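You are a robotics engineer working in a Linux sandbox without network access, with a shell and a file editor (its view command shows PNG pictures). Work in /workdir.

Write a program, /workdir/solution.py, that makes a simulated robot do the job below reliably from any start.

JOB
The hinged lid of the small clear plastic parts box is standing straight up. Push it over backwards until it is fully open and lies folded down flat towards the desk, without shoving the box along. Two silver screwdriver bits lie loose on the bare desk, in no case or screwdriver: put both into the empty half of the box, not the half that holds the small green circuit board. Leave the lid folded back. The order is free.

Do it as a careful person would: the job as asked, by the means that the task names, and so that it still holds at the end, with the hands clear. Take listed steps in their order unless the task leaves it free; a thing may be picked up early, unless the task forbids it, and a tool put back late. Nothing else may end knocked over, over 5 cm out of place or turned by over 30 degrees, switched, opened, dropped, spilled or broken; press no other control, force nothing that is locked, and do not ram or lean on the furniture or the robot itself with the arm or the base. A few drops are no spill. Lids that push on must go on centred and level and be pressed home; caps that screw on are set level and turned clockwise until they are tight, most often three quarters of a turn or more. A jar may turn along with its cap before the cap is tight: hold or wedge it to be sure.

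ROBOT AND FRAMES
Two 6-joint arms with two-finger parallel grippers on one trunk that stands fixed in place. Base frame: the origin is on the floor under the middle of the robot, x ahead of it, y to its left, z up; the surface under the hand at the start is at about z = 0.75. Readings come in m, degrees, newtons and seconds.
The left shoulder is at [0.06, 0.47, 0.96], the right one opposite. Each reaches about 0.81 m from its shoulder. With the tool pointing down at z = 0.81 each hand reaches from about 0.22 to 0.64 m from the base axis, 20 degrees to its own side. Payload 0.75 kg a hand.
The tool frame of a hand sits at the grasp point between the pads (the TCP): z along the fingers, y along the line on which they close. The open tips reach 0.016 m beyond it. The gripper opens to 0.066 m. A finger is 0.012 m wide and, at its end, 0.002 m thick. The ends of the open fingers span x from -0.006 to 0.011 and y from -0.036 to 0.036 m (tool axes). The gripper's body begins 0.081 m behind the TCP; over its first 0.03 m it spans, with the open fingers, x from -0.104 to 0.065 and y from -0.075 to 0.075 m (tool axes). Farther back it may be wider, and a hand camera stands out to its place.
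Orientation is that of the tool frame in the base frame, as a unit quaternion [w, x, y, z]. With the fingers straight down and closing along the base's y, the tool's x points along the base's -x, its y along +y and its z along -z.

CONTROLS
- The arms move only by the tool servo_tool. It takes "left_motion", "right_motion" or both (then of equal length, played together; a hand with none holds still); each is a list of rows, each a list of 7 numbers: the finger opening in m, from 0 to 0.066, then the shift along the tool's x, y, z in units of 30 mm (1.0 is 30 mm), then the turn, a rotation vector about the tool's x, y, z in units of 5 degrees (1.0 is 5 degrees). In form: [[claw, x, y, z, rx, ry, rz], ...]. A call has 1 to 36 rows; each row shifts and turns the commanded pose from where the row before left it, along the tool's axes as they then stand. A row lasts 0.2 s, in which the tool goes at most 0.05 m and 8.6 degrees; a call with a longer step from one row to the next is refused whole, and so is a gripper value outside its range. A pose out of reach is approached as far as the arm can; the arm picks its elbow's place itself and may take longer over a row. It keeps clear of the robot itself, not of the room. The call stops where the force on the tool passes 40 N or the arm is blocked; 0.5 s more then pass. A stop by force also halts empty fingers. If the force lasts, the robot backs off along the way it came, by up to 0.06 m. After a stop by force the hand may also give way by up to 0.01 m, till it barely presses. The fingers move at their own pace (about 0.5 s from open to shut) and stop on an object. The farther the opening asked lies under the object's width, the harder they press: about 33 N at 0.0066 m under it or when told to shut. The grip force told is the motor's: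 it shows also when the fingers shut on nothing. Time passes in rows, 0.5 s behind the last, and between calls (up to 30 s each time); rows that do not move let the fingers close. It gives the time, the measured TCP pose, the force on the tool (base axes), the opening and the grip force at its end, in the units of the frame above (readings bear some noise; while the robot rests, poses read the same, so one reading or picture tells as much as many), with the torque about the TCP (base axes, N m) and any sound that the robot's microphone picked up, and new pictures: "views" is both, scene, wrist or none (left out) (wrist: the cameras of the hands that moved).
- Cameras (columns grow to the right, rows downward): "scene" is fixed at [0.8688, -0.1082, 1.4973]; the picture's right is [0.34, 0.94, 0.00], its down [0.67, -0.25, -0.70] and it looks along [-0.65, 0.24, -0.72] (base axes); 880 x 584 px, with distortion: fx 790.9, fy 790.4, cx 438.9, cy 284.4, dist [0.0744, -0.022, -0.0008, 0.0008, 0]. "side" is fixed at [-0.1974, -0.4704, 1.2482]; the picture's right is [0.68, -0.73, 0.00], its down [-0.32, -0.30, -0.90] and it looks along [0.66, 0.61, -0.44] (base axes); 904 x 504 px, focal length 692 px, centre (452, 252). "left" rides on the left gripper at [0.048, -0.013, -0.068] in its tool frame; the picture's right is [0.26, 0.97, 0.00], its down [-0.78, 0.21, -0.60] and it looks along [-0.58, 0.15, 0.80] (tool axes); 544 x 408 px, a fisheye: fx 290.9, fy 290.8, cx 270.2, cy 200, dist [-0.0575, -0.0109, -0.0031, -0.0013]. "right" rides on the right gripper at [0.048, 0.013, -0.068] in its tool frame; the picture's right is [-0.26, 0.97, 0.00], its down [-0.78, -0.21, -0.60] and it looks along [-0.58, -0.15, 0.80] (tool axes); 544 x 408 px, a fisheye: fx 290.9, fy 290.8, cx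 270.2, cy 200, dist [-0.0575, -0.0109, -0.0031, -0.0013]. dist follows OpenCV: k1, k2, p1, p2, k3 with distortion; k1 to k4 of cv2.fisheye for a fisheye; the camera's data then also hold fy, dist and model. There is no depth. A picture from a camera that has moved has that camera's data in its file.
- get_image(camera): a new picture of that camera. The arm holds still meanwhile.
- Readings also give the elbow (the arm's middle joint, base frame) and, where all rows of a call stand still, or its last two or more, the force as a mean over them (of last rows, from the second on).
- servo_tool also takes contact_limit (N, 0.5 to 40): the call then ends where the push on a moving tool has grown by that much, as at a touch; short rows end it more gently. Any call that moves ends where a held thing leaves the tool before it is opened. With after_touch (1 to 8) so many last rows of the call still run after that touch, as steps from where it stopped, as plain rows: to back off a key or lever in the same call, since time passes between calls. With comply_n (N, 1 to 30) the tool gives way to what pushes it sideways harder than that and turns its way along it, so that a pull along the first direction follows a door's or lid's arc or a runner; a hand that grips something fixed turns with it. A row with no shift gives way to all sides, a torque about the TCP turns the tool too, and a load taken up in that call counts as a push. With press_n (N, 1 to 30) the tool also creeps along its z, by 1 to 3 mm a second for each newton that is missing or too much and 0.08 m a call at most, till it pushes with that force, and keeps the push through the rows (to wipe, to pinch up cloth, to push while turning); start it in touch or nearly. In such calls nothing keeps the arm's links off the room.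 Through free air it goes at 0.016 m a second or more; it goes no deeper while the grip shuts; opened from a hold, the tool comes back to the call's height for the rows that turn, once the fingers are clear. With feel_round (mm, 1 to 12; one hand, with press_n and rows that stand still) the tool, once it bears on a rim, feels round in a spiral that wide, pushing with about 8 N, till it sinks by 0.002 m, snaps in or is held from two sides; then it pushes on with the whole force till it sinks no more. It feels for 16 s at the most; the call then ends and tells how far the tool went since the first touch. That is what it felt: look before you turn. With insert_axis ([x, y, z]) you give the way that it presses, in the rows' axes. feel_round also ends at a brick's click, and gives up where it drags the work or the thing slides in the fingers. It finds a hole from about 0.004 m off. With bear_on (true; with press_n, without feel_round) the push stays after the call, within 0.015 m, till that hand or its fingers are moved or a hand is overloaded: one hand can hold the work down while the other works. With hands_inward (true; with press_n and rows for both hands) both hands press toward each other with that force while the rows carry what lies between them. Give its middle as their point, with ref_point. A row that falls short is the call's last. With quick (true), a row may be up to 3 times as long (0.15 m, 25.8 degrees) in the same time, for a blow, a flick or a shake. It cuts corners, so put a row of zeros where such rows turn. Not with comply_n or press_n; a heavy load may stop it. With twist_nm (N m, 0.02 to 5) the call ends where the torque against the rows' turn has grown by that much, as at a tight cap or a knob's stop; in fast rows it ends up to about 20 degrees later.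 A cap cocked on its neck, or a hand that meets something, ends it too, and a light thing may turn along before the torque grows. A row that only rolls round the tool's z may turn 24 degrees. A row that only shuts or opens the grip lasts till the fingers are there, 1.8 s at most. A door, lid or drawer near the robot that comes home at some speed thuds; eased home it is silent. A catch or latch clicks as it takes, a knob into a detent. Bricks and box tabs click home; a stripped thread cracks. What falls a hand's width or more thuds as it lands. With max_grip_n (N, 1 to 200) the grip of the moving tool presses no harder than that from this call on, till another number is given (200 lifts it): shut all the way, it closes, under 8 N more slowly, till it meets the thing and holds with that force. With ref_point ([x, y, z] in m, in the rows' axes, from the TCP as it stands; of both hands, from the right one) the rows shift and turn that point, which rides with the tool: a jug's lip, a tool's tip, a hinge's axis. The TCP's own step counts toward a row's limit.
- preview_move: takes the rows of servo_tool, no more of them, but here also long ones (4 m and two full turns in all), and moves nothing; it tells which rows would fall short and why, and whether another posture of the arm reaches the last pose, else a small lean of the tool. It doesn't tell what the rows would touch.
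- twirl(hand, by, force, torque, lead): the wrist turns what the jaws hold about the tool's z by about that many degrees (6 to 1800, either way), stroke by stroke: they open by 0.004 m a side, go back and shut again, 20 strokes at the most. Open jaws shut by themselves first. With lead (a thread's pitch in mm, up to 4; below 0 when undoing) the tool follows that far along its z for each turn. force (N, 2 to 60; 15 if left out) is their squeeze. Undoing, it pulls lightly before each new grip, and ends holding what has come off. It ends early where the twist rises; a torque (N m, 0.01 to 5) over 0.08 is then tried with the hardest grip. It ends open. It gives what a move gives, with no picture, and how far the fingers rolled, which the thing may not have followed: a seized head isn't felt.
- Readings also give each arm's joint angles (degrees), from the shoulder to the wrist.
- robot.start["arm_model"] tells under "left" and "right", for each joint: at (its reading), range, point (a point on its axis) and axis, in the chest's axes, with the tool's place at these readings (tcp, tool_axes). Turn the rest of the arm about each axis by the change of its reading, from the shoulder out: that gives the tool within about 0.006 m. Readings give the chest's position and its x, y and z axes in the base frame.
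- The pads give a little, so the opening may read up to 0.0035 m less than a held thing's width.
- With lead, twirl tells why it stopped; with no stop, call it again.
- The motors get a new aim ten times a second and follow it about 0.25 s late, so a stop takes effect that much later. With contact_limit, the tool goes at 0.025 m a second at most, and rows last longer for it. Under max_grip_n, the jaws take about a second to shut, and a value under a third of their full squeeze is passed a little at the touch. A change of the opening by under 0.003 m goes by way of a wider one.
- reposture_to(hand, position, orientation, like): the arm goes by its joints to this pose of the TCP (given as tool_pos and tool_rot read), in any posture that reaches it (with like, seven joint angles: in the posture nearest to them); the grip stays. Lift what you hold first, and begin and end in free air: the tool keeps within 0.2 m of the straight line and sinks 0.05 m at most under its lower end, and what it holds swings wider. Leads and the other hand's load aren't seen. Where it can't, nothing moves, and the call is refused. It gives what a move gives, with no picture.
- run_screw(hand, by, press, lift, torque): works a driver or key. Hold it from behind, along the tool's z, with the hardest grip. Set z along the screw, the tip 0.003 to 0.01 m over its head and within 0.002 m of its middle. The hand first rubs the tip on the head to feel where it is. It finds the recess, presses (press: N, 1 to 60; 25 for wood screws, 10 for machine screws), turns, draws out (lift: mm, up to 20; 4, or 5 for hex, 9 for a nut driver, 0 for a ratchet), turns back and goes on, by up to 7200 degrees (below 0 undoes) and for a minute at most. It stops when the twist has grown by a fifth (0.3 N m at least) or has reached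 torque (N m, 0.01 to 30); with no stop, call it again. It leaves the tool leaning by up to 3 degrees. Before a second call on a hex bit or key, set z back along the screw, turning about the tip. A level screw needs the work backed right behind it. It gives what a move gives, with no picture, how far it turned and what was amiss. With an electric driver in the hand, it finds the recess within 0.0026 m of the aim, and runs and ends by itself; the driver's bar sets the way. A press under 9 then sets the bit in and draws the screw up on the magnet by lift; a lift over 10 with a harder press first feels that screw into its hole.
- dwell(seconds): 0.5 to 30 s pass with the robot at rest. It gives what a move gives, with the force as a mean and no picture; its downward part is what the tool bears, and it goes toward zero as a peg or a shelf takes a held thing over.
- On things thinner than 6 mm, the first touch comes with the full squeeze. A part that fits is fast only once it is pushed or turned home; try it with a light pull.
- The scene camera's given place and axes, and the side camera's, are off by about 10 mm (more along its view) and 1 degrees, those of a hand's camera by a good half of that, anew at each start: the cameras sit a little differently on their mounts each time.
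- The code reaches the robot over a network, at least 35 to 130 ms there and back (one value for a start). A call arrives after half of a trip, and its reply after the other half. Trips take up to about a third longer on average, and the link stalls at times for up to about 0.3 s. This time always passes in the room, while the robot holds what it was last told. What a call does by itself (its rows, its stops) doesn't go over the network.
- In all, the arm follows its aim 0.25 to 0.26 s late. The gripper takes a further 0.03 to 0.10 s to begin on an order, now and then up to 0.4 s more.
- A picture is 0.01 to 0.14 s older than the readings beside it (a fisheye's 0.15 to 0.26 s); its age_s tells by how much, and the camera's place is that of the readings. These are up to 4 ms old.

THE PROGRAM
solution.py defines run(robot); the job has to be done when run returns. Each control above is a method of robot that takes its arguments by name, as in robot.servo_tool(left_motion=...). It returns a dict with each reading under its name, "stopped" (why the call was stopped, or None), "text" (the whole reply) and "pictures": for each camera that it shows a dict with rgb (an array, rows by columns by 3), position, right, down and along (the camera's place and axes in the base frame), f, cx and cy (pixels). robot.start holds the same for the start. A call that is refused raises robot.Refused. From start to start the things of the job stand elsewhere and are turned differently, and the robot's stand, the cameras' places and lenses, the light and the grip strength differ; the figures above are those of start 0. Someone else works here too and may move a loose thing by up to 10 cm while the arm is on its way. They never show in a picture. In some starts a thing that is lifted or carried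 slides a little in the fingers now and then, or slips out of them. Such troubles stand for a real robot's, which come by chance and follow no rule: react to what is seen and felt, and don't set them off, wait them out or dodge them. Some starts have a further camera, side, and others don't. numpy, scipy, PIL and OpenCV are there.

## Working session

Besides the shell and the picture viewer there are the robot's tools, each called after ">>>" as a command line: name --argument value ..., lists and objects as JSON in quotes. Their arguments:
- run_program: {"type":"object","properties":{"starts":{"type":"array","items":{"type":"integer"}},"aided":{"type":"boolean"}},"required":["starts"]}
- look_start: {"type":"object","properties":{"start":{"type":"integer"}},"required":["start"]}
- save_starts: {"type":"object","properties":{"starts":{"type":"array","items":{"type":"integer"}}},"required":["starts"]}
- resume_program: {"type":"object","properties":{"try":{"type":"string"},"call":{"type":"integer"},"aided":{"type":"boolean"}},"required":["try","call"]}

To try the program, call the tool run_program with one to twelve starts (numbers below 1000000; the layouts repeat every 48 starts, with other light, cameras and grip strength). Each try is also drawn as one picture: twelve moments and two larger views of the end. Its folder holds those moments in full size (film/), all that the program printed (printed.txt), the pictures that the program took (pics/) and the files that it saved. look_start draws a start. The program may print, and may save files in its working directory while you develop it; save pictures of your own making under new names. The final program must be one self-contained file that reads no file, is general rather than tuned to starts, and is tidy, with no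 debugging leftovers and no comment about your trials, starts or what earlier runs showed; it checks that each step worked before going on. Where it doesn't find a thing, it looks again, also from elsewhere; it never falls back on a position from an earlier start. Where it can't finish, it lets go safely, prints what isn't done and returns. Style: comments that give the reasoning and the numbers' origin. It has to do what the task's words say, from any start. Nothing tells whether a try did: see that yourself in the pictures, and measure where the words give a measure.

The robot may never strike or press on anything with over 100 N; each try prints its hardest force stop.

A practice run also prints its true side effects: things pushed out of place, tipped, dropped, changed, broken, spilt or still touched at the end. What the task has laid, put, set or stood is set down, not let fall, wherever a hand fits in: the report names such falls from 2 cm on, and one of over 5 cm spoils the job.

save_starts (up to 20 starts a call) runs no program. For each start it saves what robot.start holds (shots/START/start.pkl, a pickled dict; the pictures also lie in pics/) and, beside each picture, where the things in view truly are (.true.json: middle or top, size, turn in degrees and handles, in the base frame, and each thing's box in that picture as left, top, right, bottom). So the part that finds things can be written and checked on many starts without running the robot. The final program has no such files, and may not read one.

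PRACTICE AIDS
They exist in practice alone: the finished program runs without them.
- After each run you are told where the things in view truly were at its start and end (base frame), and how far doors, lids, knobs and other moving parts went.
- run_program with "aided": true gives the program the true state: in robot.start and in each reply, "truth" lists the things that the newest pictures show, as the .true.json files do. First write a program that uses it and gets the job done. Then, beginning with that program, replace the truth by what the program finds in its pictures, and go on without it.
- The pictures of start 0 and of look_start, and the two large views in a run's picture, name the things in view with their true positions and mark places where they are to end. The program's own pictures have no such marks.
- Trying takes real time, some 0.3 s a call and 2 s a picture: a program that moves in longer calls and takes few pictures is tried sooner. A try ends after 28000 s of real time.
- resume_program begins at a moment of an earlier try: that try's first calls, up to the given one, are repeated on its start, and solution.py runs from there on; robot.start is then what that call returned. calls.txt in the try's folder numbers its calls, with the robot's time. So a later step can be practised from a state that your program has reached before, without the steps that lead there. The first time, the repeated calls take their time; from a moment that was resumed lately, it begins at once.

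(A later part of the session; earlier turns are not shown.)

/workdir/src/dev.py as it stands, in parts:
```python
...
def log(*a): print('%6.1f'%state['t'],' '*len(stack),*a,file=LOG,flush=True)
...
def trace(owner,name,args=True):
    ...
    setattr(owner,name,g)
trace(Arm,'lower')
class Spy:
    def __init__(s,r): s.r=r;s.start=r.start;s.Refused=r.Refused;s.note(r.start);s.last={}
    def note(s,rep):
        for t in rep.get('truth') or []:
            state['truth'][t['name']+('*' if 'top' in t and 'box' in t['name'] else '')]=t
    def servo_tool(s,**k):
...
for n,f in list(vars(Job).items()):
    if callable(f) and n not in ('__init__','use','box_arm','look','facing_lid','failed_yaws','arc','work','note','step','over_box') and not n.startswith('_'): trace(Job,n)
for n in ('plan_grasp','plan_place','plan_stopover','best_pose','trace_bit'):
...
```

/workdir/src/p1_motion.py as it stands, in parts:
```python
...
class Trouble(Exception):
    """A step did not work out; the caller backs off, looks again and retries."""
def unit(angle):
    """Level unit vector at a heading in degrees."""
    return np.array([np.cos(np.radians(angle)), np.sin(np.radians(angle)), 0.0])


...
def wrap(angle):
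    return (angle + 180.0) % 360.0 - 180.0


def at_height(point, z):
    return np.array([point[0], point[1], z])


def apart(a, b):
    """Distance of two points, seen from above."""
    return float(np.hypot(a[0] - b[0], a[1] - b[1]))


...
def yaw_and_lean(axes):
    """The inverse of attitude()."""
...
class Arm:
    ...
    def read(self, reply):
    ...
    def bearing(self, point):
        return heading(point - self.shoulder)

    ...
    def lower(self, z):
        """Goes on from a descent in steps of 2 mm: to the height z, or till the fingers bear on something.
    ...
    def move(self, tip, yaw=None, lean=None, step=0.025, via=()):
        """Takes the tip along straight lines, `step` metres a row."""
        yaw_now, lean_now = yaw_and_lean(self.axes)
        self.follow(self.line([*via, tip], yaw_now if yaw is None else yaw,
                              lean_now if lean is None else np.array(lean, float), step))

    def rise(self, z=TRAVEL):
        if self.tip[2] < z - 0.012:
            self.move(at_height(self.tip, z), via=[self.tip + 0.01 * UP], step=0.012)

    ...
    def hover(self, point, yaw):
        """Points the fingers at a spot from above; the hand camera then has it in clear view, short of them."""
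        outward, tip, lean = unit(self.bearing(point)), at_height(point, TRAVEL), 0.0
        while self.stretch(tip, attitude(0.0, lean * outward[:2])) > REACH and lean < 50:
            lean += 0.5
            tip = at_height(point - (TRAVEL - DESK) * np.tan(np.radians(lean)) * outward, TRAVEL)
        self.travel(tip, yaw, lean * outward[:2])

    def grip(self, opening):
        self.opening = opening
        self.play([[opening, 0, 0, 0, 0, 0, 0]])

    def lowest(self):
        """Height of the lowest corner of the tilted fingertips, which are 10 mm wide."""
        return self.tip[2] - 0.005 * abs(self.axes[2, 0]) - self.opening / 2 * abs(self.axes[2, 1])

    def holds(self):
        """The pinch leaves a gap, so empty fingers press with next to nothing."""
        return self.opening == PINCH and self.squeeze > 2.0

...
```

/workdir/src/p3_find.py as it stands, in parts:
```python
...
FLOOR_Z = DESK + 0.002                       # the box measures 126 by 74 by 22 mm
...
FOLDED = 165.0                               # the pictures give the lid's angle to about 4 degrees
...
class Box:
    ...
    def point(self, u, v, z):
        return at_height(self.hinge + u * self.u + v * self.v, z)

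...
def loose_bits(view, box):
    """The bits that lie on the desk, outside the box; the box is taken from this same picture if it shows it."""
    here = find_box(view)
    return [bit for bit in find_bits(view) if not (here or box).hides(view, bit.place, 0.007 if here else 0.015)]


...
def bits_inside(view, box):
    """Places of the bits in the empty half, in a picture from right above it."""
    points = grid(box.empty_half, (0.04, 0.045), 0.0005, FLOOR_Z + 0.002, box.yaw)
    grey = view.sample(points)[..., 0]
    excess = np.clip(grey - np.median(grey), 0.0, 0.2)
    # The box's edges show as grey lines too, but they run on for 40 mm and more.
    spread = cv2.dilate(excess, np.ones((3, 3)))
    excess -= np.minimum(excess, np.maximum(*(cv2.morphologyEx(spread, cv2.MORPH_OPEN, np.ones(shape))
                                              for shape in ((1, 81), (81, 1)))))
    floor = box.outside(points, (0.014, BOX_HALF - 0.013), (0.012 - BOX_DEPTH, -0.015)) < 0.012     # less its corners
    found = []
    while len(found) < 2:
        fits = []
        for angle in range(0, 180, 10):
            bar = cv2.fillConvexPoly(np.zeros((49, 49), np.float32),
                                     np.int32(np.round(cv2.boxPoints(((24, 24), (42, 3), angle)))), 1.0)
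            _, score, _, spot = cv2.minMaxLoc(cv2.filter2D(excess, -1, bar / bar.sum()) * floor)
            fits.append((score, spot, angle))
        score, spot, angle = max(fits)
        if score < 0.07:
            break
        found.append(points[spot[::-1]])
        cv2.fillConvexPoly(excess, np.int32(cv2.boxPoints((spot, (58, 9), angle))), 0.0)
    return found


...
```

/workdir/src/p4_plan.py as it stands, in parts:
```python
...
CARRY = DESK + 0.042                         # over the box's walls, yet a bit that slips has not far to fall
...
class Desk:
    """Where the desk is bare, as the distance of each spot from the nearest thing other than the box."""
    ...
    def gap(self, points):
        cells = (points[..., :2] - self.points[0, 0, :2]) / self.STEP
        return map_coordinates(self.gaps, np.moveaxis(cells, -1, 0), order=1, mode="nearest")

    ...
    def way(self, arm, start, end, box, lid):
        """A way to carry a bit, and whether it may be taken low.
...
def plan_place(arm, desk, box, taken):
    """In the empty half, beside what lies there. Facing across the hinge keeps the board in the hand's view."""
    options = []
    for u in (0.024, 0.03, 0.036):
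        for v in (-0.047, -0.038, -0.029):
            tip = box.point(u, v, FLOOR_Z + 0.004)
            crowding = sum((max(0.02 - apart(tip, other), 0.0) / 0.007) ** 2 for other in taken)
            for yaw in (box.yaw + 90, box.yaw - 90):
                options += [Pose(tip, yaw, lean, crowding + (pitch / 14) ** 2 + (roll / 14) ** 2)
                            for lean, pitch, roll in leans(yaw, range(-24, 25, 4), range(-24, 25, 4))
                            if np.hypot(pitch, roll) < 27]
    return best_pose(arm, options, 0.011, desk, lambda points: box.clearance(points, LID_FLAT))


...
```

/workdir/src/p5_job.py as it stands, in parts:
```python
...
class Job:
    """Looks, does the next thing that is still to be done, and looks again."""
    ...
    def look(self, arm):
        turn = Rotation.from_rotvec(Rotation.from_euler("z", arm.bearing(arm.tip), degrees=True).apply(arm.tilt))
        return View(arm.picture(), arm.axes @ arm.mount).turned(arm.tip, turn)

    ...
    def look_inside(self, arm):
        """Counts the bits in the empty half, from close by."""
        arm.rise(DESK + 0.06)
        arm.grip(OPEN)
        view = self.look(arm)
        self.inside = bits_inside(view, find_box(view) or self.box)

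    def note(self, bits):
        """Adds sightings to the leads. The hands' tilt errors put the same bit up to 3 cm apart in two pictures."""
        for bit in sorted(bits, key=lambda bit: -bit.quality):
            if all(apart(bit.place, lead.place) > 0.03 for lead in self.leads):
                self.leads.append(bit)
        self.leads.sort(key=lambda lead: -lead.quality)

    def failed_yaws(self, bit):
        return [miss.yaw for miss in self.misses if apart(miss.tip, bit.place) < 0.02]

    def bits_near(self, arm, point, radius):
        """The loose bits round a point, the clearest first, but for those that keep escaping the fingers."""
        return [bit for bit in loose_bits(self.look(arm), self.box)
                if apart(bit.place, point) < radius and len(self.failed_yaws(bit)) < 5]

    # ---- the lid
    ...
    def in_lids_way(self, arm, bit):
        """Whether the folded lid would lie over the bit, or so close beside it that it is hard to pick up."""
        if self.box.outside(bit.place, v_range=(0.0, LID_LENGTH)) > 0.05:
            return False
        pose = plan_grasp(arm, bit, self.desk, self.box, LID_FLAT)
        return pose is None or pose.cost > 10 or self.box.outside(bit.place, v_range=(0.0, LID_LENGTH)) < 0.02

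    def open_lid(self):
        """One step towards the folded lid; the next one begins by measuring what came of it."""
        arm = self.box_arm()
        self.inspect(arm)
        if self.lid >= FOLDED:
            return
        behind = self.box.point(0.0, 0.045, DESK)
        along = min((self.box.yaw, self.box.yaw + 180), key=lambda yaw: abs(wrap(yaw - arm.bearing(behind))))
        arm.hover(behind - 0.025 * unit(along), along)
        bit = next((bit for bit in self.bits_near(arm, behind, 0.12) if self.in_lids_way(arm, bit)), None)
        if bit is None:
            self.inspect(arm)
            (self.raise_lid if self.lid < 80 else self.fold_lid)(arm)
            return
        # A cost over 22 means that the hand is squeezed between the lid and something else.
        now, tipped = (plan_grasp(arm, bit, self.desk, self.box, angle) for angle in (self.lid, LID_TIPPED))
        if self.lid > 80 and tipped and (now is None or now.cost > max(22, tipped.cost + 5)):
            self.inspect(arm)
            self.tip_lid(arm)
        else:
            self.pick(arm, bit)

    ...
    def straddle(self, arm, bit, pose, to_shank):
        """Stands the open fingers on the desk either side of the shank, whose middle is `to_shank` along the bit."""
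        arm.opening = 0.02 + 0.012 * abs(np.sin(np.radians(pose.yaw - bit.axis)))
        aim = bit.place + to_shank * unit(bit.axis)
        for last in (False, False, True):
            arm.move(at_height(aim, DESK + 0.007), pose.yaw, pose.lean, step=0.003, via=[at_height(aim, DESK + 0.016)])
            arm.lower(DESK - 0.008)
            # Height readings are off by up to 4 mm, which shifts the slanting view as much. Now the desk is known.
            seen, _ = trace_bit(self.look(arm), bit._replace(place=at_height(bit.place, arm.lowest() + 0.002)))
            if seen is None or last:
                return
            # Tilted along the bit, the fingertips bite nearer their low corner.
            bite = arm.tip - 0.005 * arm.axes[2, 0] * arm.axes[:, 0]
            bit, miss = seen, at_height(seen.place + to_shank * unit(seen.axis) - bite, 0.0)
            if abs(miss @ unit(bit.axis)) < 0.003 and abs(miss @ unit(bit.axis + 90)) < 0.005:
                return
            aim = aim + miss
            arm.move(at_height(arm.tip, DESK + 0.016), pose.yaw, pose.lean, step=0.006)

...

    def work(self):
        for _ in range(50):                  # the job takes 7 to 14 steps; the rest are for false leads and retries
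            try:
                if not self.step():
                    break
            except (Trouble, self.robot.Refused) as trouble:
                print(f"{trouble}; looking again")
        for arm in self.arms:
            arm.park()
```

```bash
cd /workdir; python - <<'E'
p='src/p3_find.py';s=open(p).read()
s=s.replace("if score < 0.07:","if score < 0.08:                     # a bit has 0.1 to 0.15, what is left of an edge up to 0.07")
open(p,'w').write(s)
p='src/p4_plan.py';s=open(p).read()
s=s.replace('''    for u in (0.024, 0.03, 0.036):
        for v in (-0.047, -0.038, -0.029):
            tip = box.point(u, v, FLOOR_Z + 0.004)
            crowding = sum((max(0.02 - apart(tip, other), 0.0) / 0.007) ** 2 for other in taken)
''','''    for u in (0.02, 0.026, 0.032, 0.038):
        for v in (-0.044, -0.038, -0.032):
            tip = box.point(u, v, FLOOR_Z + 0.004)
            crowding = sum((max(0.013 - abs((other - tip) @ box.u), 0.0) / 0.005) ** 2 for other in taken)
''')
open(p,'w').write(s)
p='src/p5_job.py';s=open(p).read()
def rep(a,b):
    global s
    assert s.count(a)==1,a
    s=s.replace(a,b)
rep('''        arm.rise(DESK + 0.06)
        arm.grip(OPEN)
        view = self.look(arm)
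''','''        spot = self.box.empty_half + 0.008 * unit(yaw_and_lean(arm.axes)[0])
        arm.move(spot - 0.075 * arm.axes[:, 2], step=0.012, via=[at_height(arm.tip, CARRY)])
        view = self.look(arm)
''')
rep('''            if all(apart(bit.place, lead.place) > 0.03 for lead in self.leads):''','''            if self.worth_trying(bit) and all(apart(bit.place, lead.place) > 0.03 for lead in self.leads):''')
rep('''    def bits_near(self, arm, point, radius):
        """The loose bits round a point, the clearest first, but for those that keep escaping the fingers."""
        return [bit for bit in loose_bits(self.look(arm), self.box)
                if apart(bit.place, point) < radius and len(self.failed_yaws(bit)) < 5]
''','''    def worth_trying(self, bit):
        """It lies on bare wood and hasn't kept escaping the fingers. Most faint sightings are glints on other things."""
        return self.desk.gap(bit.place[None])[0] > 0 and len(self.failed_yaws(bit)) < (6 if bit.quality > 0.09 else 2)

    def bits_near(self, arm, point, radius):
        """The loose bits round a point, the clearest first."""
        return [bit for bit in loose_bits(self.look(arm), self.box)
                if apart(bit.place, point) < radius and self.worth_trying(bit)]
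''')
rep('''    def open_lid(self):''','''    def bit_behind_lid(self, arm):
        """The bit that is in the lid's way, or None. Looks from three places along the lid, which shows edge-on."""
        behind, seen = self.box.point(0.0, 0.045, DESK), []
        along = min((self.box.yaw, self.box.yaw + 180), key=lambda yaw: abs(wrap(yaw - arm.bearing(behind))))
        for shift in (-0.055, 0.0, 0.055):
            arm.hover(behind + shift * unit(along), along)
            seen += self.bits_near(arm, behind, 0.12)
        # A glint on something tall moves from picture to picture; the sightings of a bit add up.
        return next((bit for bit in sorted(seen, key=lambda bit: -bit.quality)
                     if sum(other.quality for other in seen if apart(other.place, bit.place) < 0.008) > 0.1
                     and self.in_lids_way(arm, bit)), None)

    def open_lid(self):''')
rep('''        behind = self.box.point(0.0, 0.045, DESK)
        along = min((self.box.yaw, self.box.yaw + 180), key=lambda yaw: abs(wrap(yaw - arm.bearing(behind))))
        arm.hover(behind - 0.025 * unit(along), along)
        bit = next((bit for bit in self.bits_near(arm, behind, 0.12) if self.in_lids_way(arm, bit)), None)
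''','''        bit = self.bit_behind_lid(arm)
''')
rep('''            arm.lower(DESK - 0.008)
''','''            arm.lower(DESK - 0.008)
            if arm.lowest() > DESK + 0.008:
                raise Trouble("a finger came down on something beside the bit")
''')
rep(s[s.index("    def work(self):"):],'''    def attempt(self, action, *arguments):
        """The action's result, or None if it went wrong."""
        try:
            return action(*arguments)
        except (Trouble, self.robot.Refused) as trouble:
            print(f"Setback: {trouble}.")
            return None

    def let_go(self, arm):
        """A bit that is still in the hand is lowered onto whatever lies below it."""
        if arm.holds():
            arm.lower(DESK - 0.006)
            arm.grip(0.011)

    def work(self):
        for _ in range(50):                  # the job takes 5 to 14 steps; the rest are for false leads and retries
            if self.attempt(self.step) is False:
                break
        for arm in self.arms:
            self.attempt(self.let_go, arm)
            self.attempt(arm.park)
        undone = [] if self.lid >= FOLDED else ["the lid is not folded flat"]
        if min(self.delivered, len(self.inside)) < 2:
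            undone.append(f"of the two bits, {self.delivered} went into the box and {len(self.inside)} show there")
        print("Not done: " + "; ".join(undone) + "." if undone else "Done: the lid lies flat and both bits are in the box.")


def run(robot):
    Job(robot).work()
''')
open(p,'w').write(s)
p='src/dev.py';s=open(p).read()
s=s.replace("'note','step','over_box')","'note','step','over_box','attempt','worth_trying','let_go')").replace("trace(Arm,'lower')\n","trace(Arm,'lower')\n_way=Desk.way\ndef way(*a):\n    r=_way(*a);log('way low',r[1],len(r[0]));return r\nDesk.way=way\n")
open(p,'w').write(s)
E
cat > build.py <<'E'
import sys
HEAD='''"""Folds the parts box's lid back and puts the two loose screwdriver bits into the box's empty half.

Everything is found in the hand cameras' pictures: the box by its green board, the bits as steel-grey strips on
bare wood. The program looks, does the next thing that is still to be done, checks it, and looks again.
"""
import copy
from collections import namedtuple

import cv2
import numpy as np
from scipy.ndimage import binary_opening, distance_transform_edt, gaussian_filter1d, map_coordinates
from scipy.optimize import least_squares
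from scipy.sparse import coo_matrix
from scipy.sparse.csgraph import dijkstra
from scipy.spatial.transform import Rotation
'''
parts=[('p1_motion','Motion'),('p2_view','Pictures'),('p3_find','Finding the box, the lid and the bits'),('p4_plan','Planning'),('p5_job','The job')]
out=HEAD
for name,title in parts:
    s=open(f'/workdir/src/{name}.py').read()
    s=s.split('# ---8<---\n')[1] if '---8<---' in s else s.split('import Rotation\n')[1]
    out+=('\n' if name=='p1_motion' else '\n\n')+f'# ==== {title}\n\n'+s.strip('\n')+'\n'
open('/workdir/final.py','w').write(out)
if 'dev' in sys.argv: open('/workdir/solution.py','w').write("import sys;sys.path.insert(0,'/workdir/src')\nfrom dev import run\n")
else: open('/workdir/solution.py','w').write(out)
E
cat solution.py; python build.py; python -c "import solution"; python -m pyflakes solution.py; wc solution.py
```

```text
import sys; sys.path.insert(0,'/workdir/src')
from dev import run
 1140  7467 59934 solution.py
python3.13: No module named pyflakes
```

>>> run_program --starts '[85,97]'

```text
start 85: the program ran to its end; ended at 383 s after 260 calls; force stops 0; side effects: none; picture: runs/015_start85/film.png
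truly, at the start (base frame, m): clear parts box lid middle [0.374, -0.194, 0.811], turned to 94.8 degrees (shut 0.0, open 170.0); 1.8 mm flat bit middle [0.299, -0.227, 0.752], turned -60.0 degrees; clear parts box top [0.347, -0.151, 0.752], turned 176.0 degrees; 1.8 mm cross bit middle [0.506, 0.204, 0.752], turned 174.0 degrees; tool roll pocket flap middle [0.327, 0.041, 0.758], turned to -0.0 degrees (shut 150.0, open 0.0); pry tool middle [0.361, 0.112, 0.771], turned -90.0 degrees; front right second propeller blade middle [0.396, 0.182, 0.821], turned to -0.0 degrees (shut 0.0, open 360.0); small bit case middle [0.408, 0.07, 0.757], turned -61.0 degrees; 3.2 mm hex bit middle [0.443, 0.054, 0.765], turned -61.0 degrees; 3.9 mm flat bit middle [0.452, 0.059, 0.765], turned -61.0 degrees; 3.7 mm flat bit middle [0.449, 0.064, 0.765], turned -61.0 degrees; 3.2 mm star bit middle [0.445, 0.07, 0.765], turned -61.0 degrees; 3.1 mm star bit middle [0.442, 0.076, 0.765], turned -61.0 degrees; 4 mm cross bit middle [0.455, 0.053, 0.765], turned -61.0 degrees; 2.7 mm hex bit middle [0.439, 0.082, 0.765], turned -61.0 degrees; 3.1 mm hex bit middle [0.461, 0.072, 0.765], turned -61.0 degrees
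truly, at the end (base frame, m): clear parts box lid middle [0.37, -0.225, 0.78], turned to 170.0 degrees (shut 0.0, open 170.0); 1.8 mm flat bit middle [0.328, -0.159, 0.754], turned 3.0 degrees; clear parts box top [0.334, -0.152, 0.752], turned -175.0 degrees; 1.8 mm cross bit middle [0.337, -0.15, 0.754], turned -168.0 degrees; front left second propeller blade middle [0.359, 0.359, 0.821], turned to 0.0 degrees (shut 0.0, open 360.0); front left first propeller blade middle [0.36, 0.369, 0.819], turned to 0.0 degrees (shut 0.0, open 360.0); front left motor middle [0.371, 0.388, 0.814], turned to -0.0 degrees (shut 0.0, open 360.0); front left drone arm middle [0.367, 0.374, 0.8], turned to 0.0 degrees (shut 0.0, open 100.0); soldering station middle [0.335, -0.35, 0.796], turned 90.0 degrees; rear left first propeller blade middle [0.253, 0.352, 0.799], turned to 0.0 degrees (shut 0.0, open 360.0); chipped propeller blade middle [0.233, 0.348, 0.8], turned to -0.0 degrees (shut 0.0, open 360.0); rear left motor middle [0.242, 0.377, 0.793], turned to 0.0 degrees (shut 0.0, open 360.0); camera drone middle [0.337, 0.294, 0.789], turned -87.0 degrees; soldering station power button middle [0.394, -0.381, 0.783], slid to -0.0 (shut 0.0, open 0.002); rear left drone arm middle [0.257, 0.359, 0.784], turned to 0.0 degrees (shut 0.0, open 100.0); drone camera middle [0.401, 0.304, 0.791], turned to 0.0 degrees (shut 0.0, open -85.0)
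truly, parts that move: clear parts box lid turns from 0 (shut) to 170 (open) degrees: 94.8 at the start, 94.8 to 170 on the way, 170 at the end; tool roll pocket flap turns from 150 (shut) to 0 (open) degrees: -0 at the start, -0 to -0 on the way, -0 at the end; front right second propeller blade turns from 0 (shut) to 360 (open) degrees: -0 at the start, -0 to -0 on the way, -0 at the end; soldering station power button slides from 0 (shut) to 2 (open) mm: -0 at the start, -0 to -0 on the way, -0 at the end; temperature dial turns from -60 (shut) to 60 (open) degrees: -0 at the start, -0 to -0 on the way, -0 at the end; chipped propeller blade turns from 0 (shut) to 360 (open) degrees: -0 at the start, -0 to -0 on the way, -0 at the end; rear left first propeller blade turns from 0 (shut) to 360 (open) degrees: 0 at the start, 0 to 0 on the way, 0 at the end; rear right drone arm turns from 0 (shut) to 100 (open) degrees: 0 at the start, 0 to 0 on the way, 0 at the end
Setback: the fingers missed the bit.
Done: the lid lies flat and both bits are in the box.

start 97: the program ran to its end; ended at 296 s after 207 calls; force stops 0; side effects: none; picture: runs/015_start97/film.png
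truly, at the start (base frame, m): clear parts box lid middle [0.393, -0.148, 0.811], turned to 94.8 degrees (shut 0.0, open 170.0); 1.8 mm flat bit middle [0.349, -0.177, 0.752], turned -60.0 degrees; clear parts box top [0.362, -0.108, 0.752], turned -178.0 degrees; 1.8 mm cross bit middle [0.556, 0.254, 0.752], turned 174.0 degrees; soldering station middle [0.385, -0.3, 0.796], turned 90.0 degrees; temperature dial middle [0.453, -0.28, 0.775], turned to -0.0 degrees (shut -60.0, open 60.0); soldering station power button middle [0.445, -0.331, 0.783], slid to -0.0 (shut 0.0, open 0.002); tool roll pocket flap middle [0.377, 0.091, 0.758], turned to -0.0 degrees (shut 150.0, open 0.0); pry tool middle [0.411, 0.162, 0.771], turned -90.0 degrees; rear right second propeller blade middle [0.313, 0.214, 0.8], turned to -0.0 degrees (shut 0.0, open 360.0); small bit case middle [0.458, 0.12, 0.757], turned -61.0 degrees; clear parts box middle [0.392, -0.107, 0.761], turned -178.0 degrees; 3.2 mm hex bit middle [0.493, 0.104, 0.765], turned -61.0 degrees; front right second propeller blade middle [0.446, 0.232, 0.821], turned to -0.0 degrees (shut 0.0, open 360.0); spare motor board middle [0.423, -0.107, 0.755], turned -88.0 degrees; soldering station plug middle [0.422, -0.51, 0.835], turned -180.0 degrees
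truly, at the end (base frame, m): clear parts box lid middle [0.394, -0.183, 0.78], turned to 170.0 degrees (shut 0.0, open 170.0); 1.8 mm flat bit middle [0.354, -0.097, 0.754], turned -177.0 degrees; clear parts box top [0.362, -0.108, 0.752], turned -178.0 degrees; 1.8 mm cross bit middle [0.369, -0.12, 0.754], turned 3.0 degrees; front left second propeller blade middle [0.409, 0.41, 0.821], turned to 0.0 degrees (shut 0.0, open 360.0); front left first propeller blade middle [0.41, 0.419, 0.819], turned to 0.0 degrees (shut 0.0, open 360.0); rear left first propeller blade middle [0.302, 0.402, 0.799], turned to 0.0 degrees (shut 0.0, open 360.0); chipped propeller blade middle [0.283, 0.398, 0.8], turned to -0.0 degrees (shut 0.0, open 360.0); front left motor middle [0.421, 0.438, 0.814], turned to -0.0 degrees (shut 0.0, open 360.0); camera drone middle [0.387, 0.345, 0.789], turned -87.0 degrees; soldering station middle [0.385, -0.3, 0.796], turned 90.0 degrees; rear left motor middle [0.292, 0.427, 0.793], turned to 0.0 degrees (shut 0.0, open 360.0); rear left drone arm middle [0.307, 0.409, 0.784], turned to 0.0 degrees (shut 0.0, open 100.0); front left drone arm middle [0.417, 0.424, 0.8], turned to 0.0 degrees (shut 0.0, open 100.0); rear right first propeller blade middle [0.339, 0.248, 0.8], turned to 0.0 degrees (shut 0.0, open 360.0); 6 mm nut driver bit middle [0.3, 0.357, 0.767], turned -89.0 degrees
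truly, parts that move: clear parts box lid turns from 0 (shut) to 170 (open) degrees: 94.8 at the start, 62.7 to 170 on the way, 170 at the end; temperature dial turns from -60 (shut) to 60 (open) degrees: -0 at the start, -0 to -0 on the way, -0 at the end; soldering station power button slides from 0 (shut) to 2 (open) mm: -0 at the start, -0 to -0 on the way, -0 at the end; tool roll pocket flap turns from 150 (shut) to 0 (open) degrees: -0 at the start, -0 to -0 on the way, -0 at the end; rear right second propeller blade turns from 0 (shut) to 360 (open) degrees: -0 at the start, -0 to -0 on the way, -0 at the end; front right second propeller blade turns from 0 (shut) to 360 (open) degrees: -0 at the start, -0 to -0 on the way, -0 at the end; rear right motor turns from 0 (shut) to 360 (open) degrees: 0 at the start, 0 to 0 on the way, 0 at the end; rear right first propeller blade turns from 0 (shut) to 360 (open) degrees: 0 at the start, 0 to 0 on the way, 0 at the end
Done: the lid lies flat and both bits are in the box.
```

```bash
cd /workdir; cp solution.py tmp/solution_v2a.py; python build.py dev
```

```text
(no output)
```

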